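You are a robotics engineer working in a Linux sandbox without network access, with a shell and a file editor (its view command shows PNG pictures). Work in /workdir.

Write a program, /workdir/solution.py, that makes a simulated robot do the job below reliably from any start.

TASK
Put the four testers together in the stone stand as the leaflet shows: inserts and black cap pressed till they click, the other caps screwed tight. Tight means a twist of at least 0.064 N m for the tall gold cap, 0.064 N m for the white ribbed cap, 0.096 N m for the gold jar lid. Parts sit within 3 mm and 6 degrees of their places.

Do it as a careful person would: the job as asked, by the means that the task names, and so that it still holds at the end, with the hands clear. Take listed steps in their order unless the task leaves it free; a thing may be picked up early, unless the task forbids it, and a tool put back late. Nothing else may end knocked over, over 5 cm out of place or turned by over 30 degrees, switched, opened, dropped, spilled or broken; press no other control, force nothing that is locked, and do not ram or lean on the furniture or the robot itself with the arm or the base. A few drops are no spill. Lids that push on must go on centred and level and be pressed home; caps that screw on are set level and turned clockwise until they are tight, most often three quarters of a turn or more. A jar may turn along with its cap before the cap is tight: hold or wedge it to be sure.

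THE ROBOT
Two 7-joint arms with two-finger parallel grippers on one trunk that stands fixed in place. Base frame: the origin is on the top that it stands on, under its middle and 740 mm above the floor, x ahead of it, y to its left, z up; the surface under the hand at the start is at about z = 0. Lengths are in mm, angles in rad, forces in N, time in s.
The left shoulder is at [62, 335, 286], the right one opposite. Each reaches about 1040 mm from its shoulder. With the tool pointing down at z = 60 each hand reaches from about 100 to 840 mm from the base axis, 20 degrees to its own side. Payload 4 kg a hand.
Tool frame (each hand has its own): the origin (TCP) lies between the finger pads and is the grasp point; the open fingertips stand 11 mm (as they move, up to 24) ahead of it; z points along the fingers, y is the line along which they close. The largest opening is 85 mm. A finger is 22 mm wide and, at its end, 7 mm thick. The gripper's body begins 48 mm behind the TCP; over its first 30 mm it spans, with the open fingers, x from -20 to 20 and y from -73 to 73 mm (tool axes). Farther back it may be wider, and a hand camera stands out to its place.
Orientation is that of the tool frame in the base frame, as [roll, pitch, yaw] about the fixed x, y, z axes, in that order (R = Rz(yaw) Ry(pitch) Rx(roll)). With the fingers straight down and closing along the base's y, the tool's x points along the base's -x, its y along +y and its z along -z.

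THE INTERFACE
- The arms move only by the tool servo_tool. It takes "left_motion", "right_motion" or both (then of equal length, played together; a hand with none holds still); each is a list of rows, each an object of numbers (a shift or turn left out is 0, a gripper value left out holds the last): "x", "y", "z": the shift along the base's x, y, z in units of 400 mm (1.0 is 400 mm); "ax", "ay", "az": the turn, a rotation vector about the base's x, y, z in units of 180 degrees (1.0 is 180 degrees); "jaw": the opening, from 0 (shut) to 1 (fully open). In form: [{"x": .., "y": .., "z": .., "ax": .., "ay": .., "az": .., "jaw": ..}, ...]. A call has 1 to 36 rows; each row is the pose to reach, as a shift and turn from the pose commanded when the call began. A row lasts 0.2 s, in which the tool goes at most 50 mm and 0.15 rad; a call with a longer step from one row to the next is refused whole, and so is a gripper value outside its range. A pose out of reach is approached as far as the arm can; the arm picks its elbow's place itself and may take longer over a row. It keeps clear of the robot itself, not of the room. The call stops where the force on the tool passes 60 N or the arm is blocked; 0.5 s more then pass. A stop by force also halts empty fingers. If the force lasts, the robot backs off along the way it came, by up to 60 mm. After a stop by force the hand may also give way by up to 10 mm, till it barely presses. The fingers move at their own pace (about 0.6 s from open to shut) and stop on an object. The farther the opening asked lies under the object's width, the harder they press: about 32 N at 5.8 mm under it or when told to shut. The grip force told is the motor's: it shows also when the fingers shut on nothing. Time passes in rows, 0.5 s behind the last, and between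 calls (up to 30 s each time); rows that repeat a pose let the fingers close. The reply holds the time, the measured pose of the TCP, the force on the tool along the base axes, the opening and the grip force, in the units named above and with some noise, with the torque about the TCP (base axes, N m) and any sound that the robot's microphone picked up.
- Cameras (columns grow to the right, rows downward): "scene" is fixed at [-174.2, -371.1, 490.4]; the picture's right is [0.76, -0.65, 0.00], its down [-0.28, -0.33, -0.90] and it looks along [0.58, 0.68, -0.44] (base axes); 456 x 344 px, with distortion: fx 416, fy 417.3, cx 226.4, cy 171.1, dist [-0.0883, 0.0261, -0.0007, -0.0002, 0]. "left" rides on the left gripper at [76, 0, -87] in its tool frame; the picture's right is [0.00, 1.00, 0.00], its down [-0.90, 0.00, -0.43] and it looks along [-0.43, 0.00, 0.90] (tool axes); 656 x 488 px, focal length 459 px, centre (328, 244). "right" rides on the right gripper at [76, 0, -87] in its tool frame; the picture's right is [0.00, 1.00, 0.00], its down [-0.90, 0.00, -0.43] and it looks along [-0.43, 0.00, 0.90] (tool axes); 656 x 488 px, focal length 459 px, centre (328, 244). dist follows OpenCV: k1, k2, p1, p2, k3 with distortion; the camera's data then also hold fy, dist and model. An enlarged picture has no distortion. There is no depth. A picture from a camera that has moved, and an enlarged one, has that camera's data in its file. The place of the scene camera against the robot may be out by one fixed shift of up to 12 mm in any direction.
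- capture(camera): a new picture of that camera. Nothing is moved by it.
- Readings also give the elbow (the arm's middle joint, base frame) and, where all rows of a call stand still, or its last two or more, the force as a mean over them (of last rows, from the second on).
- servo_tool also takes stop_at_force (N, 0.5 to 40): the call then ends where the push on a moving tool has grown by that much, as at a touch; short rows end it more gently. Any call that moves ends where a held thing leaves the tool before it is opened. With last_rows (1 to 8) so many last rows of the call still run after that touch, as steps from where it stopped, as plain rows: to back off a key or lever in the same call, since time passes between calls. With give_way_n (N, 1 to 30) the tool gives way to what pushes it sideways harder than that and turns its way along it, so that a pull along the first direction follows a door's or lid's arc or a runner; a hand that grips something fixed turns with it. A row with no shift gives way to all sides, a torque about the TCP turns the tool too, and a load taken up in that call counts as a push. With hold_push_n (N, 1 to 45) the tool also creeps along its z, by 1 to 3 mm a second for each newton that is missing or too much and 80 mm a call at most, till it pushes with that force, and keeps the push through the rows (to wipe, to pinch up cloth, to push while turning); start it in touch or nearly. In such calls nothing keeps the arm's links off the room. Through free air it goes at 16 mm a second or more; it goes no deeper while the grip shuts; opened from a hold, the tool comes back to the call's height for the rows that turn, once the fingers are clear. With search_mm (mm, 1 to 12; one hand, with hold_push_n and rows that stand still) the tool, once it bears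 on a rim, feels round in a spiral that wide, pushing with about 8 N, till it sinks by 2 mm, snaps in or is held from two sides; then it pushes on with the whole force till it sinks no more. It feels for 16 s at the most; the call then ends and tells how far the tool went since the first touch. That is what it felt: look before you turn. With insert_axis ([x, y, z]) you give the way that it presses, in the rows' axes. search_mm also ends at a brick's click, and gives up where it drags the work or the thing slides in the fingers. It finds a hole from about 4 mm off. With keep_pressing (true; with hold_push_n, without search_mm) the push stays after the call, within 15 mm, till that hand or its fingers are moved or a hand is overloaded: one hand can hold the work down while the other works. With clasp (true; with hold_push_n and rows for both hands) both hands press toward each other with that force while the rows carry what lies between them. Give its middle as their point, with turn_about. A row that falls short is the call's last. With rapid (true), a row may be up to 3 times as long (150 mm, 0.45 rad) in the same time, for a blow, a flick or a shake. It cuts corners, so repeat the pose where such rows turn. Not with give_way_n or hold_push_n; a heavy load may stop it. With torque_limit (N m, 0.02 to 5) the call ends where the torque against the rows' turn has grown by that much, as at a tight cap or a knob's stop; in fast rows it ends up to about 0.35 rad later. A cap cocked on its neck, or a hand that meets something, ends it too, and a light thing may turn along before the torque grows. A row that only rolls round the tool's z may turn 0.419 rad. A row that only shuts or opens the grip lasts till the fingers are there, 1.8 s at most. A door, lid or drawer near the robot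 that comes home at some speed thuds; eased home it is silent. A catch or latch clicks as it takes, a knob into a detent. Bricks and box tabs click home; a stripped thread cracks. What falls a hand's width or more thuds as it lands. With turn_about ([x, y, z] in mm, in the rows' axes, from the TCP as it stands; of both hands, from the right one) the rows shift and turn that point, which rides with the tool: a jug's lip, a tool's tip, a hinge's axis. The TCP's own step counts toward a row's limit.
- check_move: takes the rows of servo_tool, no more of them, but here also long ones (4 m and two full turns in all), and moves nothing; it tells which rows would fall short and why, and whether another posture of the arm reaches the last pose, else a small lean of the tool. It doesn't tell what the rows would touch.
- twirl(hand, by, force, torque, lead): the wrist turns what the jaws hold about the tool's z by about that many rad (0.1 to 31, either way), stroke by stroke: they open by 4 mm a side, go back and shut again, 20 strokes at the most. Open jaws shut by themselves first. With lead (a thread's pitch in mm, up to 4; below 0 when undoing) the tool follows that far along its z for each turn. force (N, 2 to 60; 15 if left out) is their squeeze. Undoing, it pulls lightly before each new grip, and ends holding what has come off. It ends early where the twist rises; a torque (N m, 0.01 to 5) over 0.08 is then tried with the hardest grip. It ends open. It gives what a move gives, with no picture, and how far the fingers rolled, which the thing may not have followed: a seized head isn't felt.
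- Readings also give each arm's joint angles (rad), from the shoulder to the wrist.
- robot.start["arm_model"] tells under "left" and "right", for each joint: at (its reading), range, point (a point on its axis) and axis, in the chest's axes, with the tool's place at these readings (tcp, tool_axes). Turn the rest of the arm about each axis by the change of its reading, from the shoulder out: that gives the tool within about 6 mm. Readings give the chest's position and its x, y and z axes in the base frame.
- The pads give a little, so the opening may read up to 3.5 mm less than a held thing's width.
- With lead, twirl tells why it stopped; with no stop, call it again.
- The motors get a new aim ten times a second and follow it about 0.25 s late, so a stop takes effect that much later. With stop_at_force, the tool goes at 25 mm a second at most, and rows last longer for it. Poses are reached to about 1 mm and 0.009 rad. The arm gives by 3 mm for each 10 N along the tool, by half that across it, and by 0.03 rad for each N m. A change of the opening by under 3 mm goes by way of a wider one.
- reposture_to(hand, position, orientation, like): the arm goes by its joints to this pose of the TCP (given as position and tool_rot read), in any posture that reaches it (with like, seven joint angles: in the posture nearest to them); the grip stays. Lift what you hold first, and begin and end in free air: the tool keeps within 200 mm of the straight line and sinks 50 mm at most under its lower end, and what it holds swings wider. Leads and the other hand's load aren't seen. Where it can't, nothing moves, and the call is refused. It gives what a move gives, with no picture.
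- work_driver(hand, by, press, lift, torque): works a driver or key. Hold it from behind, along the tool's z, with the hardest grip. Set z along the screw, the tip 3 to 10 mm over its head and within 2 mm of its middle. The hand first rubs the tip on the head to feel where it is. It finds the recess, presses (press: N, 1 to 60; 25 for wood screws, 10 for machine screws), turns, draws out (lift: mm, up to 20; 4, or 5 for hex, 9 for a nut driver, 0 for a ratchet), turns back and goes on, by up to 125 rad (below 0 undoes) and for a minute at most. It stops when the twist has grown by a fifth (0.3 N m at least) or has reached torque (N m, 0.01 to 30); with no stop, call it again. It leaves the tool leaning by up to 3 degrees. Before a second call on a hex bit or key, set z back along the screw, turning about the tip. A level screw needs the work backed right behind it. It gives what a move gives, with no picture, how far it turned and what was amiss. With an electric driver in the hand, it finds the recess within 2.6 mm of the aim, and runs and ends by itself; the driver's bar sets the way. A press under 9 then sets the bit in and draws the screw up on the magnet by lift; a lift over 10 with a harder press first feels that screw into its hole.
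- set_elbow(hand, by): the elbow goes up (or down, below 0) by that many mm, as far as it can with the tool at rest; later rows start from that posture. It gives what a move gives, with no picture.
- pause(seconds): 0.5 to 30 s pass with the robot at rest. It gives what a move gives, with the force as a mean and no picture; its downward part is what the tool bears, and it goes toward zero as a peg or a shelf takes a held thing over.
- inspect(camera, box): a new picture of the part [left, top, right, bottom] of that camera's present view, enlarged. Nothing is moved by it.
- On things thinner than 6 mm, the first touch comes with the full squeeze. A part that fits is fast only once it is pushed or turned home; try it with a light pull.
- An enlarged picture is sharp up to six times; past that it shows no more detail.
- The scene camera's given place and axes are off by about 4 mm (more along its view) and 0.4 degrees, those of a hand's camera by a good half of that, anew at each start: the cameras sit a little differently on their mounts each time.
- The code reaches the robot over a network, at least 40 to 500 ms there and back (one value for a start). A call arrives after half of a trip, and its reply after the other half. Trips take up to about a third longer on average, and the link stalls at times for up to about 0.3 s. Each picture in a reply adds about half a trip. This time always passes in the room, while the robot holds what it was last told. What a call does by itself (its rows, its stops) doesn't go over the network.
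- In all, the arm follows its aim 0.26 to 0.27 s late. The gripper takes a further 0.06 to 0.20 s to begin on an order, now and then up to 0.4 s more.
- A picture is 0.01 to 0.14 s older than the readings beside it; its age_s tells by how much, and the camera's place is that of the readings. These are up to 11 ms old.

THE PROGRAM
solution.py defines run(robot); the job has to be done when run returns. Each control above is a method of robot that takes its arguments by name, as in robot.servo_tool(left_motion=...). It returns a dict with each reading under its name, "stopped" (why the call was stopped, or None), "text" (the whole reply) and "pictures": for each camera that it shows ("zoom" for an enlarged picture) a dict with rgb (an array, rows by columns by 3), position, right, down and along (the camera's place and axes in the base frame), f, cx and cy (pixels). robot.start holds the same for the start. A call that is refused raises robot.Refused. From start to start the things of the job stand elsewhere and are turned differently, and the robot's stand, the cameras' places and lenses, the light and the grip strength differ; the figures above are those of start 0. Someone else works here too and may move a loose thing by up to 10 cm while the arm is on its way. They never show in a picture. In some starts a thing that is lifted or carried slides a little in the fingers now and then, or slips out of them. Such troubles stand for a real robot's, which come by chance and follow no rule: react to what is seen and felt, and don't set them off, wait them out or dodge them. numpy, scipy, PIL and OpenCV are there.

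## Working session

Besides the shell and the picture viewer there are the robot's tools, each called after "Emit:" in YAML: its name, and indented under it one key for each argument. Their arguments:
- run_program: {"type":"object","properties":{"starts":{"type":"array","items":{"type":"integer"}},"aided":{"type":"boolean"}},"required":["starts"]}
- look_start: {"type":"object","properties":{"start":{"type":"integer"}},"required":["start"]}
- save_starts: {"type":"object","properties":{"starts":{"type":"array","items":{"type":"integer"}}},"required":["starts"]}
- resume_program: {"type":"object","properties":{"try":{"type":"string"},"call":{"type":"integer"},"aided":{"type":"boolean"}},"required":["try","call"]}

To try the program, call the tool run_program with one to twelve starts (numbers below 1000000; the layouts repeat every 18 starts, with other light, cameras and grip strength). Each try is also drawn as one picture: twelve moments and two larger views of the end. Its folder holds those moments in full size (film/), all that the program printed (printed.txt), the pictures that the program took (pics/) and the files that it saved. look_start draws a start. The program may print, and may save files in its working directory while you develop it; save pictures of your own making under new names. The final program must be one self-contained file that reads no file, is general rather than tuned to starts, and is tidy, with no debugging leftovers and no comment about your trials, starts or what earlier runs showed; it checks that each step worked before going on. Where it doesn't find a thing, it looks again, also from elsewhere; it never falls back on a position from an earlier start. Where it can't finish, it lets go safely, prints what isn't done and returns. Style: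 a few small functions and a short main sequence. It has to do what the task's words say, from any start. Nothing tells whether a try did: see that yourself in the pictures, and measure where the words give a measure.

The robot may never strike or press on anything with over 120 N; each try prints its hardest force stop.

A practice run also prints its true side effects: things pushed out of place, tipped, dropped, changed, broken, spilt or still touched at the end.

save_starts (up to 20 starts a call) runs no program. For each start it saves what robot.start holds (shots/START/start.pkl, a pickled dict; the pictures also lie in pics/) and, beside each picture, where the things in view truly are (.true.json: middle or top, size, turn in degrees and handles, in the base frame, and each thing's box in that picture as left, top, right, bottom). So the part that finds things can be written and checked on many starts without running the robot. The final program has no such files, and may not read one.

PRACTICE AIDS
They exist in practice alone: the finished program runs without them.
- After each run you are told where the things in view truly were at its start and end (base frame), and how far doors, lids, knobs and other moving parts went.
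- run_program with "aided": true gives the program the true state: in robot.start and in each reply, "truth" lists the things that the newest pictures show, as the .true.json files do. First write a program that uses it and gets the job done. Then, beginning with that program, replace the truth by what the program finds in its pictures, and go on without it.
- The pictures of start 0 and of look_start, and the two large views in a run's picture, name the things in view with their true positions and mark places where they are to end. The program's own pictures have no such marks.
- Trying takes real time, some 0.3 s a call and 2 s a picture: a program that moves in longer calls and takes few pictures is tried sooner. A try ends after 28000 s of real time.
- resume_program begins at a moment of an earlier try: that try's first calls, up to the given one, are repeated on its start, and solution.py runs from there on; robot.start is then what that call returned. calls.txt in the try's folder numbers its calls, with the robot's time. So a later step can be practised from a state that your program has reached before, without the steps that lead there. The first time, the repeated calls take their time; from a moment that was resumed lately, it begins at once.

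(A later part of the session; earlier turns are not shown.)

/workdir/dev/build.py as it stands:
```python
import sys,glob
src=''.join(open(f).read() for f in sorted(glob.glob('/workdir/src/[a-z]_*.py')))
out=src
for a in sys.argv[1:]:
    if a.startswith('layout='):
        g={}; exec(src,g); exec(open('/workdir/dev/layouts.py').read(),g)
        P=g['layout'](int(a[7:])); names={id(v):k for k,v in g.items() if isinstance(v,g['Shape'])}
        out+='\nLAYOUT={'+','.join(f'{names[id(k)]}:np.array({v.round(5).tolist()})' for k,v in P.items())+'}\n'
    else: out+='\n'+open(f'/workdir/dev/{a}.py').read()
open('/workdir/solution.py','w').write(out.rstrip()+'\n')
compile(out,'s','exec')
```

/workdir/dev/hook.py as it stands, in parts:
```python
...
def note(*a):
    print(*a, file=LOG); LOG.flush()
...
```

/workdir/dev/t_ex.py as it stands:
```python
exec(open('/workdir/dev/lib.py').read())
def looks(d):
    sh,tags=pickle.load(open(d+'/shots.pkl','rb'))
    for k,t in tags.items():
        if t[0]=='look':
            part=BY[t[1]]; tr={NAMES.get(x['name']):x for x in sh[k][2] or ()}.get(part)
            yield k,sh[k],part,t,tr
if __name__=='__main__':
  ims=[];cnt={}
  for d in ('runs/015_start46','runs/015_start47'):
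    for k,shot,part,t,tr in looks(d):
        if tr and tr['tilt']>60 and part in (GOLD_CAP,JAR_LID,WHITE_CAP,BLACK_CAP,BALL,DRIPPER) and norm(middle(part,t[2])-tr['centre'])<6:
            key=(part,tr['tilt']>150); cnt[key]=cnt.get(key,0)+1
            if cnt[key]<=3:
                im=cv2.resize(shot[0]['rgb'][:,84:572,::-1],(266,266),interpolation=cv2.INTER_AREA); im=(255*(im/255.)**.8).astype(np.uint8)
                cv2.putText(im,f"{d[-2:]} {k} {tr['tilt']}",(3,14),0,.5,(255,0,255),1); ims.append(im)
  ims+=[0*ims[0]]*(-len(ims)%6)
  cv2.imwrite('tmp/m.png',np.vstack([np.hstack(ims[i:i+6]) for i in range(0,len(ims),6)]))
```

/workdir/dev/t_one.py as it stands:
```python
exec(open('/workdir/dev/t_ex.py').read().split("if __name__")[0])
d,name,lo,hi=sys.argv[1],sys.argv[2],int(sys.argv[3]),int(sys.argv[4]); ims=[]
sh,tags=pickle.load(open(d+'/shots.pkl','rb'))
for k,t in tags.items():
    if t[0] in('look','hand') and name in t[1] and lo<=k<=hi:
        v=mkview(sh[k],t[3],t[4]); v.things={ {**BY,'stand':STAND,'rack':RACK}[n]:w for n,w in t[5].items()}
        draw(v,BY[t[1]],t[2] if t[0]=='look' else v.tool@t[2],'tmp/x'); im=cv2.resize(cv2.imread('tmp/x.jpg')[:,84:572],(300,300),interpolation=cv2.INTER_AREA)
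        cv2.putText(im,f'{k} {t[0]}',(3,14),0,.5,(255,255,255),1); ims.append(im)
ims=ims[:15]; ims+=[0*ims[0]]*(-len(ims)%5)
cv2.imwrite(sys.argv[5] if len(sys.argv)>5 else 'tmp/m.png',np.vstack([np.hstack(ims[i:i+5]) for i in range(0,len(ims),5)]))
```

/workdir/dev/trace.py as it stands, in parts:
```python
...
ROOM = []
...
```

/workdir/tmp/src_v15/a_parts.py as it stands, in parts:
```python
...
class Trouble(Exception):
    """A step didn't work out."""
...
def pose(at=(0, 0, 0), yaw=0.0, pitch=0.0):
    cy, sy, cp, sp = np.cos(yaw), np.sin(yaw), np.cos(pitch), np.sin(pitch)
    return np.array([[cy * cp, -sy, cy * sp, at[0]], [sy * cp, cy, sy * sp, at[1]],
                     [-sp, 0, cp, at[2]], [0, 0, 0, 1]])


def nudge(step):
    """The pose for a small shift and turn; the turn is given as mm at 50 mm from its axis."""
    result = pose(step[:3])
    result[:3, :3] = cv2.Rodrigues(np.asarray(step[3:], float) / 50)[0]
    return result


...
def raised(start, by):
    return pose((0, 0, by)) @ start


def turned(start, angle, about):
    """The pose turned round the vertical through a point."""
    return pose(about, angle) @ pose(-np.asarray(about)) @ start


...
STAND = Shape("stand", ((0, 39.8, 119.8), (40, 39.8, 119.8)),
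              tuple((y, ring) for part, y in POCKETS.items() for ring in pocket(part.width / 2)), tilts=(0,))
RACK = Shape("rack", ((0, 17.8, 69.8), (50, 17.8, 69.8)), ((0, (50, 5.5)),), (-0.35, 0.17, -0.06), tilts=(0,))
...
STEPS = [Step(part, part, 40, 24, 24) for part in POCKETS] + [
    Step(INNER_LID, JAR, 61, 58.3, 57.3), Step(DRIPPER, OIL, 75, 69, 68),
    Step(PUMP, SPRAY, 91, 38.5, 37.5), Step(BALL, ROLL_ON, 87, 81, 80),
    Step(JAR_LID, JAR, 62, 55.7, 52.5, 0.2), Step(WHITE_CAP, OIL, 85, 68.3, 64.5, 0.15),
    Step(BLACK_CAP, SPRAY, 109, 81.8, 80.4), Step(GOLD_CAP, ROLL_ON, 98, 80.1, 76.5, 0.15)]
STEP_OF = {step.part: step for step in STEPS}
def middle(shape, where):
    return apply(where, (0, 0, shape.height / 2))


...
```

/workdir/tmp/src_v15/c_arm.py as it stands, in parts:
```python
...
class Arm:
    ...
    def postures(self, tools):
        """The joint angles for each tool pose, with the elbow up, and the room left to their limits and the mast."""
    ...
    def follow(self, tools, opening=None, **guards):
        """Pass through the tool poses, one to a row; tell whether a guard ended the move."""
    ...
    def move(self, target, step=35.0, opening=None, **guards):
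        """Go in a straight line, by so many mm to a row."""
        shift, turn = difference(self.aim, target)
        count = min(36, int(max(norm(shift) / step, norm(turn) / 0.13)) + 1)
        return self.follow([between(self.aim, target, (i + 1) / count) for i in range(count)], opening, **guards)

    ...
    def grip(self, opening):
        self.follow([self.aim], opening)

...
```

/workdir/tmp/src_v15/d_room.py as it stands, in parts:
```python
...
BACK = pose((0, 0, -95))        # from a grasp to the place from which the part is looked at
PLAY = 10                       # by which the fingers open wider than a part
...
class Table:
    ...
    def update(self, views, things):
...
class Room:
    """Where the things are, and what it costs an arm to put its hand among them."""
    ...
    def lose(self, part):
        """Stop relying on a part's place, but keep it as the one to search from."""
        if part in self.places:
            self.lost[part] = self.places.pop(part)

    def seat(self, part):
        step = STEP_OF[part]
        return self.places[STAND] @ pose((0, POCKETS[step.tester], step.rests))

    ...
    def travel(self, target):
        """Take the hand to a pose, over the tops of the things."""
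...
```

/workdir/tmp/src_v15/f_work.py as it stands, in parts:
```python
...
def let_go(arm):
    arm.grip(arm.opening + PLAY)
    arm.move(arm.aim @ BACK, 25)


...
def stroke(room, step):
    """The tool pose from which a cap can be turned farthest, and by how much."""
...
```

```bash
cd /workdir; export OMP_NUM_THREADS=1; cat runs/02[04]*/log.txt | grep -o "'heard': '[a-z ,]*'" | sort | uniq -c; grep -h "^TROUBLE" runs/02[04]*/log.txt | cut -c1-110 | sort | uniq -c; grep -h LIKE runs/0{19,20,24}*/log.txt | awk '{printf "%.1f\n",$2}' | sort | uniq -c | tr '\n' ';'; echo; grep -h "^DONE.*\(cap\|jar lid\)" runs/02[04]*/log.txt | grep -v black | sort | awk '{k=$2" "$3; a[k]=a[k]" "$NF} END{for(k in a)print k,a[k]}'; grep -c REFUSED runs/024*/log.txt; grep -n "STEP roller\|STEP gold" -A2 runs/024_start69/log.txt | cut -c1-80; python dev/t_one.py runs/024_start69 ball 0 999
```

```text
     69 'heard': 'snap'
      4 TROUBLE carry reposture_to was refused: it found no way there; nothing moved
      2 TROUBLE carry the hand was stopped: stopped in row 7 (left hand): the held thing left the tool; the commanded 
      4 TROUBLE close_in reposture_to was refused: it found no way there; nothing moved
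      6 TROUBLE squeeze the fingers didn't get hold of it
      6 -0.0;      2 -0.1;      6 0.0;     17 0.1;     12 0.2;     18 0.3;     48 0.4;     82 0.5;     61 0.6;     15 0.7;      1 0.8;
tall gold  10.0 10.1 10.2 10.3 9.6 9.7 9.7 9.7 9.8 9.9 9.9 9.9 9.9
gold jar  7.8 7.9 7.9 8.0 8.0 8.0 8.0 8.0 8.0 8.0 8.0 8.1 8.1
white ribbed  9.5 9.5 9.5 9.5 9.6 9.6 9.6 9.6 9.6 9.6 9.6 9.6 9.8
runs/024_start66/log.txt:0
runs/024_start67/log.txt:0
runs/024_start68/log.txt:1
runs/024_start69/log.txt:0
runs/024_start70/log.txt:0
runs/024_start78/log.txt:0
runs/024_start81/log.txt:0
268:STEP roller ball 480.1
269-CARRY roller ball left [275.6 218.1  91.6] tilt=0 slopes 0 0
270-  #244 l repost 0 t=484.2 p=[401.3, 213.1, 201.3] F=[0.1, -0.7, 0.2] Tz=0.01
--
366:STEP gold jar lid 613.8
367-CARRY gold jar lid left [276.4  50.1  66.2] tilt=0 slopes 35 35
368-  #329 l repost 0 t=616.6 p=[221.9, 162.1, 209.4] F=[0.5, 0.0, 0.4] Tz=-0.02
```

View /workdir/tmp/m.png

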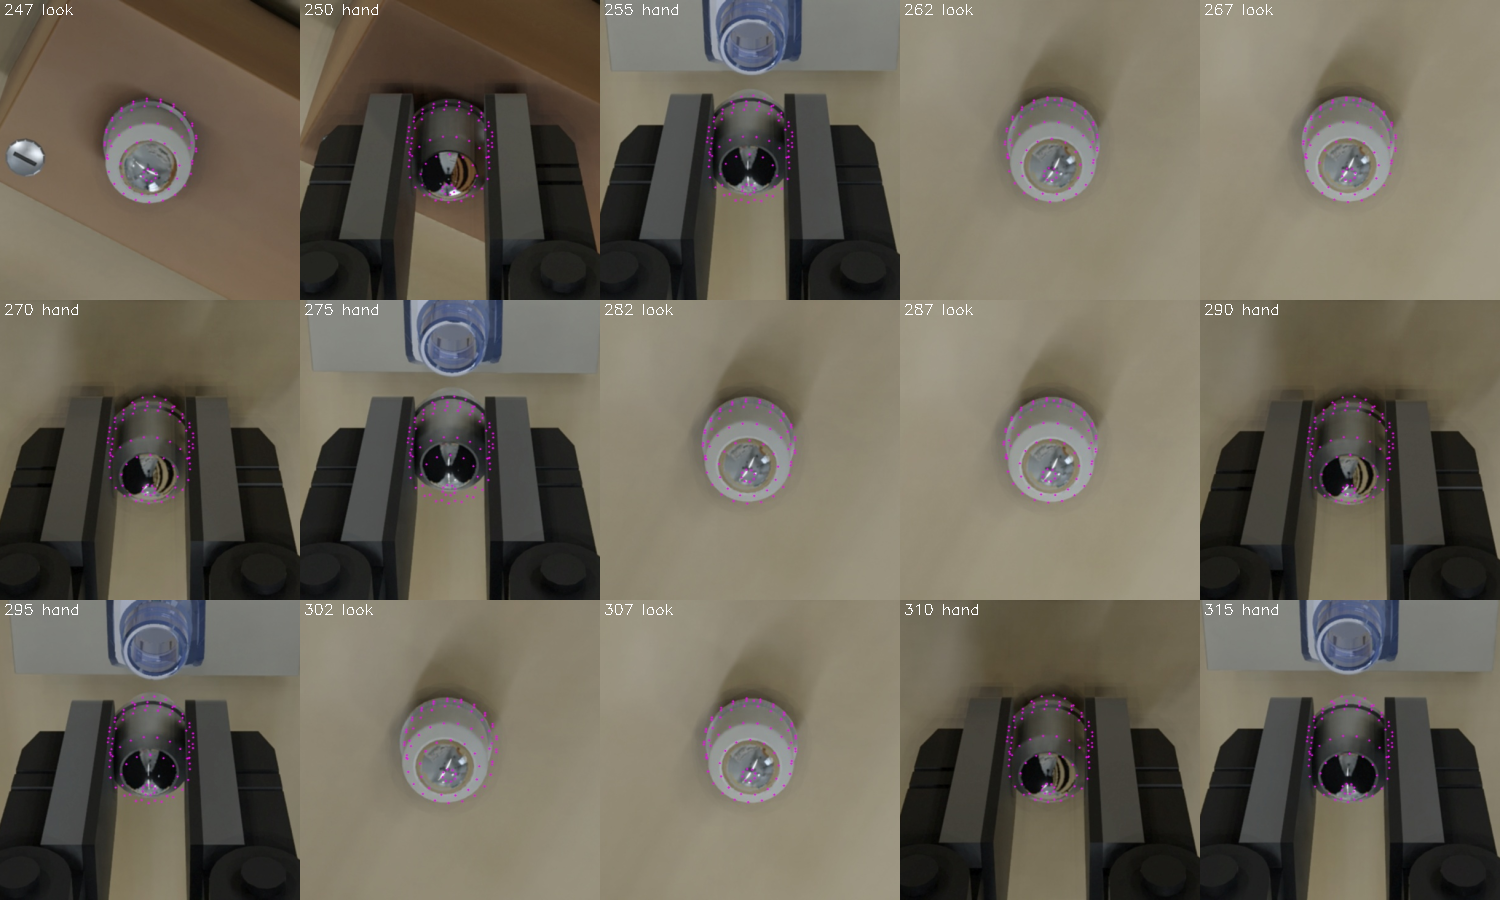

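```bash
cd /workdir; for s in 67 70; do grep "torque_limit\|^STEP.*\(cap\|lid\)" runs/024_start$s/log.txt | sed 's/stopped in row/row/; s/(left hand)//; s/the torque against.*/TORQUE/' | awk '/STEP/{print;next}{print $1,$4,$8,$9,$10,$11,$12,$13,$14,$15,$16,$19,$20,$21,$22,$23}' | cut -c1-130; done | head -44; grep -h "torque_limit" runs/024_start67/log.txt | tail -1
```

```text
STEP inner lid 229.8
STEP gold jar lid 445.6
#278 21 82.4] F=[0.5, 0.4, -0.1] Tz=-0.02 yaw=-2.614 w=41.1 g=40.0 {'torque_limit':     
#282 21 81.6] F=[0.4, -0.5, 0.8] Tz=-0.02 yaw=-2.618 w=40.9 g=39.4 {'torque_limit':     
#286 21 80.3] F=[-0.9, 1.2, 3.5] Tz=0.18 yaw=-2.616 w=40.5 g=39.4 {'torque_limit':     
#290 21 80.0] F=[1.6, 0.7, -1.3] Tz=-0.06 yaw=-0.044 w=41.5 g=39.9 {'torque_limit': 2 : the torque grew
#294 21 80.1] F=[0.1, 0.4, -0.1] Tz=-0.15 yaw=-0.112 w=41.5 g=40.4 {'torque_limit': 3 : the torque grew
STEP white ribbed cap 542.1
#325 21 100.8] F=[-0.5, 0.5, -0.1] Tz=0.01 yaw=-2.356 w=22.9 g=39.6 {'torque_limit':     
#329 21 100.0] F=[-2.2, -2.1, 0.8] Tz=0.02 yaw=-2.36 w=22.7 g=39.9 {'torque_limit':     
#333 21 98.1] F=[0.2, -0.2, -1.3] Tz=0.03 yaw=-2.356 w=23.1 g=40.1 {'torque_limit':     
#337 21 98.3] F=[0.2, -0.1, 0.5] Tz=-0.02 yaw=-1.417 w=22.5 g=39.4 {'torque_limit': 14 : the torque grew
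#341 21 98.7] F=[0.3, 1.1, 0.7] Tz=-0.05 yaw=0.206 w=22.3 g=40.1 {'torque_limit': 2 : the torque grew
STEP black cap 635.7
STEP tall gold cap 680.1
#395 21 113.1] F=[0.8, 1.3, -1.0] Tz=0.02 yaw=-1.042 w=20.6 g=39.6 {'torque_limit':     
#399 21 112.1] F=[0.4, -1.1, 0.6] Tz=0.03 yaw=-1.042 w=20.0 g=39.6 {'torque_limit':     
#403 21 110.6] F=[1.0, -0.2, 0.6] Tz=-0.01 yaw=-1.045 w=20.5 g=39.4 {'torque_limit':     
#407 21 111.8] F=[0.5, -0.4, 1.0] Tz=0.01 yaw=-0.096 w=20.7 g=39.8 {'torque_limit': 15 : the torque grew
#411 21 110.8] F=[-0.4, -1.5, 0.0] Tz=-0.03 yaw=1.47 w=20.7 g=40.1 {'torque_limit': 3 : the torque grew
STEP inner lid 266.8
STEP gold jar lid 478.6
#257 21 82.0] F=[0.2, -0.8, 0.6] Tz=0.01 yaw=-3.136 w=41.3 g=21.2 {'torque_limit':     
#261 21 81.4] F=[-0.7, -1.1, 0.0] Tz=0.02 yaw=-3.137 w=41.9 g=20.9 {'torque_limit':     
#265 21 80.1] F=[0.5, -0.2, -0.1] Tz=0.16 yaw=-3.136 w=41.5 g=20.8 {'torque_limit':     
#269 21 80.6] F=[-0.3, -1.6, 0.7] Tz=-0.12 yaw=-0.6 w=41.1 g=20.5 {'torque_limit': 3 : the torque grew
#273 21 79.5] F=[-2.9, 0.9, 1.4] Tz=-0.09 yaw=-0.642 w=41.0 g=19.5 {'torque_limit': 3 : the torque grew
STEP white ribbed cap 570.4
#301 21 102.0] F=[0.5, 0.5, 4.4] Tz=0.0 yaw=-2.616 w=23.0 g=21.3 {'torque_limit':     
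#305 21 99.7] F=[-0.8, 0.0, 0.7] Tz=0.05 yaw=-2.618 w=22.7 g=20.7 {'torque_limit':     
#309 21 99.2] F=[-0.7, -0.4, -0.1] Tz=-0.02 yaw=-2.614 w=22.7 g=21.1 {'torque_limit':     
#313 21 97.9] F=[-0.7, -0.1, 0.2] Tz=0.02 yaw=-1.761 w=22.2 g=20.8 {'torque_limit': 15 : the torque grew
#317 21 99.3] F=[0.9, 0.8, 0.0] Tz=-0.01 yaw=-0.22 w=22.6 g=20.9 {'torque_limit': 3 : the torque grew
STEP black cap 670.6
STEP tall gold cap 717.8
#369 21 113.9] F=[0.0, -1.5, 2.5] Tz=0.01 yaw=-1.309 w=20.2 g=21.0 {'torque_limit':     
#373 21 112.7] F=[-0.8, -1.2, -0.3] Tz=0.03 yaw=-1.307 w=20.7 g=20.9 {'torque_limit':     
#377 21 111.5] F=[-0.8, -1.2, -0.1] Tz=0.04 yaw=-1.304 w=20.2 g=20.5 {'torque_limit':     
#381 21 110.9] F=[0.0, 0.9, 0.7] Tz=-0.01 yaw=-0.456 w=20.9 g=20.8 {'torque_limit': 16 : the torque grew
#385 21 111.6] F=[0.1, -0.3, 0.5] Tz=-0.02 yaw=0.902 w=20.8 g=20.9 {'torque_limit': 4 : the torque grew
#389 21 112.1] F=[-0.8, 0.5, -0.2] Tz=0.0 yaw=1.162 w=20.6 g=20.6 {'torque_limit': 3 : the torque grew
  #411 l servo_ 21 t=765.3 p=[276.8, 328.1, 110.8] F=[-0.4, -1.5, 0.0] Tz=-0.03 yaw=1.47 w=20.7 g=40.1 {'torque_limit': 0.15} stopped in row 3 (left hand): the torque grew by the amount asked 
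```

```bash
cd /workdir; tail -3 runs/024_start70/calls.txt; cat > dev/probe.py <<'E'
def run(robot):
    room = Room(robot); arm = room.arm
    room.places[STAND] = pose((276, 130, 0)); room.places[RACK] = pose((401, 165, 0))
    for st in STEPS: room.places[st.part] = room.seat(st.part)
    for st, nm, bn in ((STEPS[8], 'gold jar lid', 'square cream jar'), (STEPS[9], 'white ribbed cap', 'square oil bottle'), (STEPS[11], 'tall gold cap', 'square roll-on bottle')):
        room.places[st.part] = raised(room.seat(st.part), st.home - st.rests)
    for st, nm, bn in ((STEPS[8], 'gold jar lid', 'square cream jar'), (STEPS[9], 'white ribbed cap', 'square oil bottle'), (STEPS[11], 'tall gold cap', 'square roll-on bottle')):
        start, most = stroke(room, st); axis = room.places[st.part][:3, 3]
        start = turned(start, -1.2, axis)
        room.travel(start @ BACK); arm.grip(st.part.width + PLAY); arm.move(start, 5, stop_at_force=5)
        def rel():
            t = {x['name']: x for x in robot.capture(camera='scene')['truth']}
            return round((t[nm]['yaw'] - t[bn]['yaw']) % 360) if nm in t and bn in t else (t.get(nm) or {}).get('yaw')
        out = [f'{nm} before {rel()}']
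        arm.grip(0); out.append(f'gripped {rel()}'); a = 0
        def step(d):
            nonlocal a
            a += d; arm.follow([turned(start, -a, axis)])
            tz = np.mean([robot.pause(seconds=0.5)['left_wrist_torque'][2] for _ in range(3)])
            out.append(f'{a:.2f}:{tz:.2f}@{rel()}'); return tz
        for _ in range(10):
            if step(0.025) > 0.26: break
        out.append('BACK')
        for _ in range(7): step(-0.1)
        out.append('AGAIN')
        for _ in range(16):
            if step(0.05) > 0.26: break
        print(' '.join(out)); let_go(arm)
E
python dev/build.py probe
```

```text
392 817.0 s servo_tool
393 818.8 s servo_tool
394 821.0 s reposture_to
```

Emit:
resume_program:
  try: "024_start70"
  call: 394
  aided: true

```text
start 70: the program ran to its end; ended at 1297 s after 471 calls; force stops 0; side effects: none; picture: runs/025_start70/film.png
truly, at the start (base frame, mm): square roll-on bottle middle [468.0, 235.0, 32.0], turned -25.0 degrees; square spray bottle middle [336.0, 303.0, 34.0], turned -136.0 degrees; square oil bottle middle [442.0, 21.0, 26.0], turned -161.0 degrees; square cream jar middle [182.0, 332.0, 19.0], turned 12.0 degrees; roller ball middle [401.0, 213.0, 54.0], turned -90.0 degrees; tall gold cap middle [190.0, 173.0, 15.0], turned 163.0 degrees; spray pump middle [356.0, -142.0, 10.0], turned 112.0 degrees; black spray cap middle [482.0, 84.0, 16.0], turned 151.0 degrees; red dripper middle [401.0, 117.0, 53.0], turned -90.0 degrees; white ribbed cap middle [194.0, -21.0, 14.0], turned 65.0 degrees; inner lid middle [427.0, 305.0, 7.0], turned 158.0 degrees; gold jar lid middle [131.0, 144.0, 11.0], turned 87.0 degrees; stone tester stand middle [276.0, 130.0, 20.0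], turned -90.0 degrees; brush cup middle [266.0, -180.0, 50.0], turned -85.0 degrees; tester leaflet middle [643.0, 114.0, 133.0], turned -89.0 degrees; pocket divider middle [446.0, -260.0, 42.0], turned 90.0 degrees
truly, at the end (base frame, mm): square roll-on bottle middle [276.0, 218.0, 56.0], turned -3.0 degrees; square spray bottle middle [276.0, 162.0, 58.0], turned 89.0 degrees; square oil bottle middle [276.0, 106.0, 50.0], turned 178.0 degrees; square cream jar middle [276.0, 50.0, 43.0], turned -2.0 degrees; roller ball middle [276.0, 218.0, 91.0], turned 87.0 degrees; tall gold cap middle [276.0, 218.0, 91.0], turned 145.0 degrees; black spray cap middle [276.0, 162.0, 96.0], turned 166.0 degrees; white ribbed cap middle [276.0, 106.0, 78.0], turned 153.0 degrees; inner lid middle [276.0, 50.0, 64.0], turned 141.0 degrees; gold jar lid middle [276.0, 50.0, 63.0], turned -35.0 degrees; stone tester stand middle [276.0, 130.0, 20.0], turned -90.0 degrees; tester leaflet middle [643.0, 114.0, 133.0], turned -89.0 degrees; right post wall middle [278.0, -385.0, 90.0], turned -90.0 degrees; brush cup middle [266.0, -180.0, 50.0], turned -85.0 degrees; left post wall middle [278.0, -348.0, 90.0], turned -90.0 degrees; folded teal t-shirt middle [181.0, 590.0, 31.0], turned -89.0 degrees
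gold jar lid before 329 gripped 329 0.03:0.01@329 0.05:0.03@329 0.08:0.02@329 0.10:0.03@329 0.12:0.12@329 0.15:0.14@329 0.17:0.18@327 0.20:0.32@327 BACK 0.10:-0.17@328 -0.00:-0.14@334 -0.10:-0.06@341 -0.20:-0.06@346 -0.30:-0.07@351 -0.40:-0.04@358 -0.50:-0.03@3 AGAIN -0.45:-0.01@1 -0.40:-0.00@0 -0.35:0.03@357 -0.30:-0.01@354 -0.25:0.08@351 -0.20:0.07@349 -0.15:0.06@346 -0.10:0.07@343 -0.05:0.09@341 -0.00:0.11@338 0.05:0.15@335 0.10:0.17@333 0.15:0.18@330 0.20:0.21@327 0.25:0.54@327
white ribbed cap before 336 gripped 336 0.03:0.02@336 0.05:0.12@335 0.08:0.28@335 BACK -0.02:-0.12@336 -0.12:-0.09@342 -0.23:-0.03@348 -0.33:-0.05@354 -0.43:-0.05@359 -0.53:0.00@6 -0.62:-0.01@11 AGAIN -0.57:-0.01@11 -0.52:0.01@9 -0.47:-0.01@6 -0.42:0.03@3 -0.37:0.02@0 -0.32:0.05@357 -0.27:0.05@355 -0.22:0.06@352 -0.17:0.02@349 -0.12:0.04@346 -0.07:0.09@344 -0.02:0.12@340 0.03:0.08@338 0.08:0.19@335 0.13:0.38@335
tall gold cap before 148 gripped 148 0.03:0.01@148 0.05:0.26@148 0.08:0.24@148 0.10:0.22@148 0.12:0.18@148 0.15:0.23@148 0.17:0.20@148 0.20:0.15@148 0.22:0.18@148 0.25:0.16@148 BACK 0.15:-0.01@148 0.05:-0.07@152 -0.05:-0.07@158 -0.15:-0.04@164 -0.25:-0.02@169 -0.35:-0.02@175 -0.45:-0.01@181 AGAIN -0.40:0.02@181 -0.35:-0.01@181 -0.30:0.01@178 -0.25:-0.01@176 -0.20:0.01@173 -0.15:0.03@170 -0.10:0.05@167 -0.05:0.06@164 -0.00:0.06@161 0.05:0.09@158 0.10:0.10@156 0.15:0.09@153 0.20:0.10@150 0.25:0.06@147 0.30:0.16@148 0.35:0.12@148
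```

```bash
cd /workdir; cat > dev/drop.py <<'E'
DROPS = {}
_lih2 = look_in_hand
def look_in_hand(arm, part, held):
    v = _lih2(arm, part, held); room = ROOM[0]
    rng = np.random.default_rng(int(abs(arm.joints[0]) * 1e4 + arm.robot.last['t'] * 10))
    if not DROPS:
        DROPS.update({p: 0 for p in STEP_OF}); DROPS.update({STEPS[i].part: 1 for i in rng.choice(12, 5, replace=False)})
        print('drops', [p.name for p in DROPS if DROPS[p]])
    if DROPS.get(part):
        DROPS[part] -= 1
        arm.move(raised(arm.aim, 60), 10)
        if rng.random() < 0.5:
            arm.move(raised(arm.aim, max(0, 190 - arm.aim[2, 3])))
            shift = (room.seat(part) - arm.aim)[:3, 3] * (1, 1, 0) * rng.uniform(0, 0.8)
            if arm.postures((pose(shift) @ arm.aim)[None])[1][0] > 0.1: arm.move(pose(shift) @ arm.aim)
        v = rng.normal(0, 1, 3) * (4, 4, 0); w = rng.normal(0, 1, 3) * (1, 1, 0)
        way = [pose(v * k) @ arm.aim @ nudge(np.r_[0, 0, 0, w * k]) for k in range(1, 6)]
        arm.follow(way[:2]); arm.follow(way[2:], part.width + 25)
        note('DROP', part.name, middle(part, arm.tool @ held)); room.lost[part] = arm.tool @ held
        raise Trouble('dropped')
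    return v
_ds = do_step
def do_step(room, step):
    if step.tester is not step.part and step.tester not in room.places: return
    try: _ds(room, step)
    except Trouble as e:
        note('FAILED', step.part.name, e); print('FAILED', step.part.name, e); room.lose(step.part)
E
python dev/build.py hook trace drop
```

```text
(no output)
```

Emit:
run_program:
  starts: [71,72,73,76]
  aided: true

```text
start 71: the program ran to its end; ended at 3498 s after 1483 calls; force stops 0; side effects: none; picture: runs/026_start71/film.png
truly, at the start (base frame, mm): square roll-on bottle middle [354.0, 132.0, 32.0], turned -133.0 degrees; square spray bottle middle [199.0, 459.0, 34.0], turned -165.0 degrees; square oil bottle middle [366.0, 395.0, 26.0], turned 167.0 degrees; square cream jar middle [490.0, 442.0, 19.0], turned 37.0 degrees; roller ball middle [401.0, 313.0, 54.0], turned -90.0 degrees; tall gold cap middle [430.0, -35.0, 15.0], turned -45.0 degrees; spray pump middle [390.0, 469.0, 10.0], turned -144.0 degrees; black spray cap middle [386.0, 45.0, 16.0], turned 130.0 degrees; red dripper middle [401.0, 217.0, 53.0], turned -90.0 degrees; white ribbed cap middle [492.0, 345.0, 14.0], turned 96.0 degrees; inner lid middle [124.0, 402.0, 7.0], turned -161.0 degrees; gold jar lid middle [126.0, 229.0, 11.0], turned 57.0 degrees; teal t-shirt middle [445.0, 704.0, 18.0]; yellow basket middle [436.0, 705.0, 23.0], turned 90.0 degrees; folded teal t-shirt middle [181.0, 690.0, 31.0], turned -89.0 degrees; brush cup middle [266.0, -80.0, 50.0], turned -85.0 degrees
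truly, at the end (base frame, mm): square roll-on bottle middle [356.0, 108.0, 15.0], turned 179.0 degrees; square spray bottle middle [275.0, 258.0, 58.0], turned 89.0 degrees; square oil bottle middle [510.0, 163.0, 26.0], turned 155.0 degrees; square cream jar middle [518.0, 401.0, 19.0], turned 121.0 degrees; roller ball middle [401.0, 313.0, 54.0], turned -90.0 degrees; tall gold cap middle [430.0, -35.0, 15.0], turned -45.0 degrees; spray pump middle [275.0, 258.0, 73.0], turned -75.0 degrees; black spray cap middle [275.0, 258.0, 96.0], turned 131.0 degrees; white ribbed cap middle [450.0, 440.0, 11.0], turned -153.0 degrees; inner lid middle [124.0, 402.0, 7.0], turned -161.0 degrees; gold jar lid middle [126.0, 229.0, 11.0], turned 57.0 degrees; right post wall middle [278.0, -285.0, 90.0], turned -90.0 degrees
drops ['cream jar', 'oil bottle', 'roll-on bottle', 'spray pump', 'white ribbed cap']
find cream jar 149.5
find cream jar 229.0
find cream jar 298.7
find cream jar 385.0
find cream jar 474.8
FAILED cream jar reposture_to was refused: it found no way there; nothing moved
find oil bottle 576.9
find oil bottle 643.3
find oil bottle 710.7
find oil bottle 780.0
find roll-on bottle 927.2
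fetch roll-on bottle
put back roll-on bottle 1277.5
find roll-on bottle 1303.0
FAILED roll-on bottle it's nowhere to be seen
put back red dripper 1719.6
find red dripper 1745.6
put back red dripper 1822.9
find red dripper 1842.3
find red dripper 1954.8
find red dripper 2023.9
find red dripper 2077.7
find red dripper 2142.5
find red dripper 2221.2
put back red dripper 2352.5
find red dripper 2376.3
put back red dripper 2456.9
find red dripper 2477.8
put back red dripper 2569.3
FAILED red dripper it met nothing
find spray pump 2621.1
fetch spray pump
put back spray pump 2686.4
find spray pump 2704.5
find white ribbed cap 2878.6
find white ribbed cap 2938.1
put back white ribbed cap 3013.2
find white ribbed cap 3035.0
put back white ribbed cap 3112.8
find white ribbed cap 3134.4
put back white ribbed cap 3213.4
find white ribbed cap 3237.1
put back white ribbed cap 3319.2
find white ribbed cap 3342.3
put back white ribbed cap 3418.9
FAILED white ribbed cap it met nothing
The four testers are together.

start 72: the program ran to its end; ended at 1452 s after 609 calls; force stops 0; side effects: none; picture: runs/026_start72/film.png
truly, at the start (base frame, mm): square roll-on bottle middle [350.0, 347.0, 32.0], turned 149.0 degrees; square spray bottle middle [472.0, 330.0, 34.0], turned -90.0 degrees; square oil bottle middle [150.0, 205.0, 26.0], turned 65.0 degrees; square cream jar middle [447.0, 434.0, 19.0], turned 72.0 degrees; roller ball middle [401.0, 313.0, 54.0], turned -90.0 degrees; tall gold cap middle [240.0, 68.0, 15.0], turned 91.0 degrees; spray pump middle [290.0, 465.0, 10.0], turned -160.0 degrees; black spray cap middle [72.0, 71.0, 16.0], turned 176.0 degrees; red dripper middle [401.0, 217.0, 53.0], turned -90.0 degrees; white ribbed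 cap middle [280.0, 25.0, 14.0], turned 61.0 degrees; inner lid middle [442.0, -25.0, 7.0], turned 132.0 degrees; gold jar lid middle [396.0, 75.0, 11.0], turned 23.0 degrees; brush cup middle [266.0, -80.0, 50.0], turned -85.0 degrees; teal t-shirt middle [445.0, 704.0, 18.0]; yellow basket middle [436.0, 705.0, 23.0], turned 90.0 degrees; pocket divider middle [446.0, -160.0, 42.0], turned 90.0 degrees
truly, at the end (base frame, mm): square roll-on bottle middle [276.0, 318.0, 56.0], turned 178.0 degrees; square spray bottle middle [333.0, 249.0, 17.0], turned -1.0 degrees; square oil bottle middle [276.0, 206.0, 50.0], turned -1.0 degrees; square cream jar middle [276.0, 150.0, 43.0], turned 91.0 degrees; tall gold cap middle [276.0, 318.0, 91.0], turned 29.0 degrees; spray pump middle [290.0, 465.0, 10.0], turned -160.0 degrees; black spray cap middle [72.0, 71.0, 16.0], turned 176.0 degrees; white ribbed cap middle [276.0, 206.0, 78.0], turned -165.0 degrees; inner lid middle [276.0, 150.0, 64.0], turned 62.0 degrees; gold jar lid middle [276.0, 150.0, 63.0], turned 116.0 degrees; right post wall middle [278.0, -285.0, 90.0], turned -90.0 degrees
drops ['oil bottle', 'spray bottle', 'inner lid', 'spray pump', 'gold jar lid']
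find oil bottle 201.5
find oil bottle 280.9
find spray bottle 399.6
FAILED spray bottle it's nowhere to be seen
find inner lid 754.3
find gold jar lid 988.9
The four testers are together.

start 73: the program ran to its end; ended at 2484 s after 1020 calls; force stops 0; side effects: none; picture: runs/026_start73/film.png
truly, at the start (base frame, mm): square roll-on bottle middle [491.0, 353.0, 32.0], turned 58.0 degrees; square spray bottle middle [348.0, 296.0, 34.0], turned -121.0 degrees; square oil bottle middle [450.0, 245.0, 26.0], turned -17.0 degrees; square cream jar middle [208.0, 310.0, 19.0], turned -29.0 degrees; roller ball middle [401.0, 213.0, 54.0], turned -90.0 degrees; tall gold cap middle [399.0, 55.0, 15.0], turned -12.0 degrees; black spray cap middle [189.0, 151.0, 16.0], turned 80.0 degrees; red dripper middle [401.0, 117.0, 53.0], turned -90.0 degrees; white ribbed cap middle [199.0, 57.0, 14.0], turned 167.0 degrees; inner lid middle [440.0, -66.0, 7.0], turned -64.0 degrees; gold jar lid middle [318.0, -75.0, 11.0], turned 25.0 degrees; stone tester stand middle [276.0, 130.0, 20.0], turned -90.0 degrees; teal t-shirt middle [445.0, 604.0, 18.0]; yellow basket middle [436.0, 605.0, 23.0], turned 90.0 degrees; tester leaflet middle [645.0, 95.0, 133.0], turned -90.0 degrees; brush cup middle [266.0, -180.0, 50.0], turned -85.0 degrees
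truly, at the end (base frame, mm): square roll-on bottle middle [276.0, 218.0, 56.0], turned 90.0 degrees; square spray bottle middle [276.0, 163.0, 58.0], turned 90.0 degrees; square oil bottle middle [276.0, 106.0, 50.0], turned 2.0 degrees; square cream jar middle [276.0, 50.0, 43.0], turned 1.0 degrees; roller ball middle [392.0, 296.0, 8.0], turned 126.0 degrees; tall gold cap middle [276.0, 218.0, 91.0], turned 168.0 degrees; spray pump middle [459.0, 316.0, 9.0], turned 43.0 degrees; black spray cap middle [276.0, 163.0, 96.0], turned -120.0 degrees; white ribbed cap middle [276.0, 106.0, 78.0], turned -99.0 degrees; gold jar lid middle [276.0, 50.0, 63.0], turned -167.0 degrees; right post wall middle [278.0, -385.0, 90.0], turned -90.0 degrees; left post wall middle [278.0, -349.0, 90.0], turned -90.0 degrees; sloping side wall middle [278.0, -304.0, 52.0], turned -90.0 degrees
drops ['oil bottle', 'spray bottle', 'spray pump', 'roller ball', 'black cap']
find oil bottle 168.3
find oil bottle 233.7
find oil bottle 296.4
find spray bottle 445.7
find spray pump 741.9
fetch spray pump
put back spray pump 820.5
find spray pump 849.0
find spray pump 916.5
find spray pump 981.2
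find spray pump 1043.9
find spray pump 1113.8
FAILED spray pump the fingers met something
find roller ball 1203.5
find roller ball 1289.9
find roller ball 1375.7
find roller ball 1460.9
find roller ball 1545.7
FAILED roller ball the fingers met something
find black cap 1870.5
find black cap 1944.6
find black cap 2041.3
find black cap 2111.5
find black cap 2167.3
find black cap 2222.5
find black cap 2352.5
The four testers are together.

start 76: the program ran to its end; ended at 1886 s after 767 calls; force stops 0; side effects: none; picture: runs/026_start76/film.png
truly, at the start (base frame, mm): square roll-on bottle middle [317.0, 369.0, 32.0], turned 90.0 degrees; square spray bottle middle [155.0, 267.0, 34.0], turned 21.0 degrees; square oil bottle middle [228.0, 416.0, 26.0], turned -158.0 degrees; square cream jar middle [371.0, 335.0, 19.0], turned 70.0 degrees; roller ball middle [401.0, 263.0, 54.0], turned -90.0 degrees; tall gold cap middle [362.0, 43.0, 15.0], turned 174.0 degrees; spray pump middle [162.0, 166.0, 10.0], turned 89.0 degrees; black spray cap middle [433.0, 83.0, 16.0], turned -34.0 degrees; red dripper middle [401.0, 167.0, 53.0], turned -90.0 degrees; white ribbed cap middle [431.0, 32.0, 14.0], turned -150.0 degrees; inner lid middle [490.0, 68.0, 7.0], turned 78.0 degrees; gold jar lid middle [244.0, -28.0, 11.0], turned -60.0 degrees; tester leaflet middle [650.0, 188.0, 133.0], turned -90.0 degrees; stone tester stand middle [276.0, 180.0, 20.0], turned -90.0 degrees; brush cup middle [266.0, -130.0, 50.0], turned -85.0 degrees; pocket divider middle [446.0, -210.0, 42.0], turned 90.0 degrees
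truly, at the end (base frame, mm): square roll-on bottle middle [261.0, 270.0, 56.0], turned 4.0 degrees; square spray bottle middle [265.0, 214.0, 58.0], turned 93.0 degrees; square oil bottle middle [269.0, 158.0, 50.0], turned -86.0 degrees; square cream jar middle [273.0, 102.0, 43.0], turned 4.0 degrees; roller ball middle [261.0, 270.0, 91.0], turned -131.0 degrees; tall gold cap middle [362.0, 43.0, 15.0], turned 174.0 degrees; spray pump middle [265.0, 214.0, 73.0], turned -99.0 degrees; black spray cap middle [433.0, 83.0, 16.0], turned -34.0 degrees; red dripper middle [337.0, 135.0, 10.0], turned -83.0 degrees; white ribbed cap middle [431.0, 32.0, 14.0], turned -150.0 degrees; inner lid middle [273.0, 102.0, 64.0], turned 142.0 degrees; gold jar lid middle [150.0, -60.0, 20.0], turned 180.0 degrees; brush cup middle [269.0, -131.0, 50.0], turned -88.0 degrees; stone tester stand middle [267.0, 182.0, 20.0], turned -86.0 degrees; sloping side wall middle [278.0, -212.0, 52.0], turned -90.0 degrees; sloping side wall middle [278.0, -254.0, 52.0], turned -90.0 degrees
drops ['red dripper', 'spray pump', 'gold jar lid', 'white ribbed cap', 'black cap']
find red dripper 302.9
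find red dripper 393.8
find red dripper 480.4
find red dripper 564.0
find red dripper 652.7
find red dripper 745.6
find red dripper 832.1
find red dripper 924.0
find red dripper 1010.8
FAILED red dripper the fingers met something
find spray pump 1139.7
find spray pump 1264.2
fetch spray pump
put back spray pump 1402.0
find spray pump 1425.0
find gold jar lid 1647.8
find gold jar lid 1713.8
find gold jar lid 1863.1
FAILED gold jar lid reposture_to was refused: it found no way there; nothing moved
find white ribbed cap 1869.4
FAILED white ribbed cap reposture_to was refused: it found no way there; nothing moved
find black cap 1875.8
FAILED black cap reposture_to was refused: it found no way there; nothing moved
find tall gold cap 1881.8
FAILED tall gold cap reposture_to was refused: it found no way there; nothing moved
The four testers are together.
```

```bash
cd /workdir; cat > dev/step.sh <<'E'
#!/bin/bash
# step.sh run part [all]: the log of one step; with a third argument also stopped/refused calls
awk -v p="STEP $2" 'index($0,"STEP")==1{on=index($0,p)==1} on' runs/$1/log.txt | grep -v "^HELD\|^MATCH stand" | { if [ -z "$3" ]; then grep -v "^  #" ; else grep -v "^  #.*   $\|^  #.*}  $" ; fi; } | sed 's/; the commanded.*//; s/  */ /g' | cut -c1-${W:-170}
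E
chmod +x dev/step.sh; dev/step.sh 026_start71 "cream jar" x | head -32; echo; dev/step.sh 026_start71 "oil bottle" x | head -40
```

```text
STEP cream jar 100.7
CARRY cream jar left [276. 150.4 42.4] tilt=0 slopes 8 8
MATCH cream jar 0.76 [490.7 442.7 18.4] tilt=0 ([490.0, 442.0, 19.0], 37.0, 0, [0.0, 37.0])
 #66 l servo_ 3 t=147.6 p=[439.8, 370.7, 189.9] F=[0.5, 0.1, 0.3] Tz=0.04 yaw=-2.48 w=67.3 g=0.1 {'heard': 'thud'}
DROP cream jar [446.48 371.03 167.07]
TROUBLE carry dropped
FIND cream jar
SIGHT cream jar 0.74 [513.5 393.1 18.4] tilt=180 | 0.41 [300.9 163.3 58.4] tilt=180 | 0.40 [561.6 275.7 21. ] tilt=90
MATCH cream jar 0.65 [514.3 392.6 18.4] tilt=180 ([514.0, 393.0, 19.0], 146.0, 180, [0.0, 37.0])
EXAMINE cream jar [513.5 393.1 18.4] tilt=180 True
CARRY cream jar left [470. 120. 21.] tilt=90 slopes 45 45
 #90 reposture_to REFUSED it found no way there; nothing moved {'position': [558.627, 456.874, 250.0], 'orientation': [-3.142, -0.785, -2.175], 'like': [-0.458, 1.128, 0.
 #92 reposture_to REFUSED it found no way there; nothing moved {'position': [558.627, 456.874, 250.0], 'orientation': [-3.142, -0.785, -2.175], 'like': [-0.458, 1.128, 0.
 #94 reposture_to REFUSED it found no way there; nothing moved {'position': [558.627, 456.874, 250.0], 'orientation': [-3.142, -0.785, -2.175], 'like': [-0.458, 1.128, 0.
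 #96 reposture_to REFUSED it found no way there; nothing moved {'position': [558.627, 456.874, 250.0], 'orientation': [-3.142, -0.785, -2.175], 'like': [-0.458, 1.128, 0.
TROUBLE close_in reposture_to was refused: it found no way there; nothing moved
FIND cream jar
SIGHT cream jar 0.77 [514.4 392.9 18.4] tilt=180 | 0.51 [486.7 543.3 21. ] tilt=90 | 0.49 [499.2 543.2 21. ] tilt=90
MATCH cream jar 0.61 [514.3 392.9 18.4] tilt=180 ([514.0, 393.0, 19.0], 146.0, 180, [0.0, 37.0])
EXAMINE cream jar [514.4 392.9 18.4] tilt=180 True
CARRY cream jar left [470. 120. 21.] tilt=90 slopes 45 45
 #119 reposture_to REFUSED it found no way there; nothing moved {'position': [558.361, 457.304, 250.0], 'orientation': [3.142, -0.785, -2.171], 'like': [-0.46, 1.125, 0.0
 #121 reposture_to REFUSED it found no way there; nothing moved {'position': [558.361, 457.304, 250.0], 'orientation': [3.142, -0.785, -2.171], 'like': [-0.46, 1.125, 0.0
 #122 reposture_to REFUSED it found no way there; nothing moved {'position': [564.634, 442.326, 250.306], 'orientation': [2.868, -0.649, -1.742], 'like': [-0.42, 1.037, 0
 #124 reposture_to REFUSED it found no way there; nothing moved {'position': [564.634, 442.326, 250.306], 'orientation': [2.868, -0.649, -1.742], 'like': [-0.42, 1.037, 0
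TROUBLE close_in reposture_to was refused: it found no way there; nothing moved
FIND cream jar
SIGHT cream jar 0.78 [513.9 393.1 18.4] tilt=180 | 0.50 [487.1 543.1 21. ] tilt=90 | 0.49 [500.5 543.1 21. ] tilt=90
MATCH cream jar 0.63 [514.2 392.9 18.4] tilt=180 ([514.0, 393.0, 19.0], 146.0, 180, [0.0, 37.0])
EXAMINE cream jar [513.9 393.1 18.4] tilt=180 True
CARRY cream jar left [470. 120. 21.] tilt=90 slopes 45 45
 #147 reposture_to REFUSED it found no way there; nothing moved {'position': [558.337, 457.26, 250.0], 'orientation': [-3.142, -0.785, -2.172], 'like': [-0.459, 1.126, 0.

STEP oil bottle 550.6
CARRY oil bottle left [276. 206.4 49.5] tilt=0 slopes 8 8
MATCH oil bottle 0.75 [365.2 395.2 25.5] tilt=0 ([366.0, 395.0, 26.0], 167.0, 0, [0.0, 51.0])
DROP oil bottle [359.28 330.74 168.54]
TROUBLE carry dropped
FIND oil bottle
SIGHT oil bottle 0.62 [465.7 405.2 15. ] tilt=90 | 0.49 [468.8 418.5 15. ] tilt=90 | 0.34 [273.6 148.7 55. ] tilt=90
MATCH oil bottle 0.59 [465.3 405.5 15. ] tilt=90 ([465.0, 406.0, 15.0], 167.0, 90, [0.0, 30.0])
EXAMINE oil bottle [465.7 405.2 15. ] tilt=90 True
CARRY oil bottle left [276. 206.4 49.5] tilt=0 slopes 35 55
MATCH oil bottle 0.50 [465.7 405.1 15. ] tilt=90 ([465.0, 406.0, 15.0], 167.0, 90, [0.0, 30.0])
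 #255 l servo_ 19 t=640.2 p=[459.1, 374.3, 49.6] F=[0.4, -0.2, 0.2] Tz=0.02 yaw=1.347 w=40.0 g=0.1 {'stop_at_force': 5} stopped in row 16 (left hand): FORCE 
TROUBLE close_in the fingers met something
FIND oil bottle
SIGHT oil bottle 0.56 [465.9 405.6 15. ] tilt=90 | 0.48 [468.9 418.4 15. ] tilt=90 | 0.41 [310.5 334.7 65.5] tilt=180
MATCH oil bottle 0.53 [465.2 405.8 15. ] tilt=90 None
EXAMINE oil bottle [465.9 405.6 15. ] tilt=90 True
CARRY oil bottle left [276. 206.4 49.5] tilt=0 slopes 35 55
MATCH oil bottle 0.50 [465.7 405.2 15. ] tilt=90 None
 #281 l servo_ 19 t=707.6 p=[459.0, 375.2, 48.1] F=[-1.9, -0.8, 0.5] Tz=0.02 yaw=1.346 w=39.6 g=0.0 {'stop_at_force': 5} stopped in row 16 (left hand): FORCE 
TROUBLE close_in the fingers met something
FIND oil bottle
SIGHT oil bottle 0.57 [465.6 405.8 15. ] tilt=90 | 0.39 [468.7 419.2 15. ] tilt=90 | 0.30 [468.1 409.1 25.5] tilt=0
MATCH oil bottle 0.60 [465.1 405.7 15. ] tilt=90 ([465.0, 406.0, 15.0], 167.0, 90, [0.0, 30.0])
EXAMINE oil bottle [465.6 405.8 15. ] tilt=90 True
CARRY oil bottle left [276. 206.4 49.5] tilt=0 slopes 35 55
MATCH oil bottle 0.50 [465.6 405.3 15. ] tilt=90 ([465.0, 406.0, 15.0], 167.0, 90, [0.0, 30.0])
 #307 l servo_ 19 t=776.9 p=[459.1, 375.2, 47.5] F=[-0.2, 0.0, -1.1] Tz=-0.01 yaw=1.351 w=40.0 g=0.1 {'stop_at_force': 5} stopped in row 16 (left hand): FORCE 
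TROUBLE close_in the fingers met something
FIND oil bottle
SIGHT oil bottle 0.58 [465.5 406.1 15. ] tilt=90 | 0.41 [468.2 417.4 15. ] tilt=90 | 0.31 [469.1 412.9 25.5] tilt=180
MATCH oil bottle 0.57 [465.4 405.9 15. ] tilt=90 ([465.0, 406.0, 15.0], 167.0, 90, [0.0, 30.0])
EXAMINE oil bottle [465.5 406.1 15. ] tilt=90 True
CARRY oil bottle left [276. 206.4 49.5] tilt=0 slopes 35 55
MATCH oil bottle 0.51 [465.7 405.2 15. ] tilt=90 ([465.0, 406.0, 15.0], 167.0, 90, [0.0, 30.0])
LIKE 0.46
 #342 l servo_ 11 t=866.3 p=[275.7, 193.0, 68.8] F=[0.6, -0.6, -0.5] Tz=0.0 yaw=-1.581 w=30.1 g=30.9 {'stop_at_force': 6} stopped in row 9 (left hand): FORCE 
MATCH oil bottle 0.56 [275.8 209.5 49.5] tilt=0 ([276.0, 206.0, 50.0], 0.0, 0, [24.0, 75.0])
DONE oil bottle False 0.0
```

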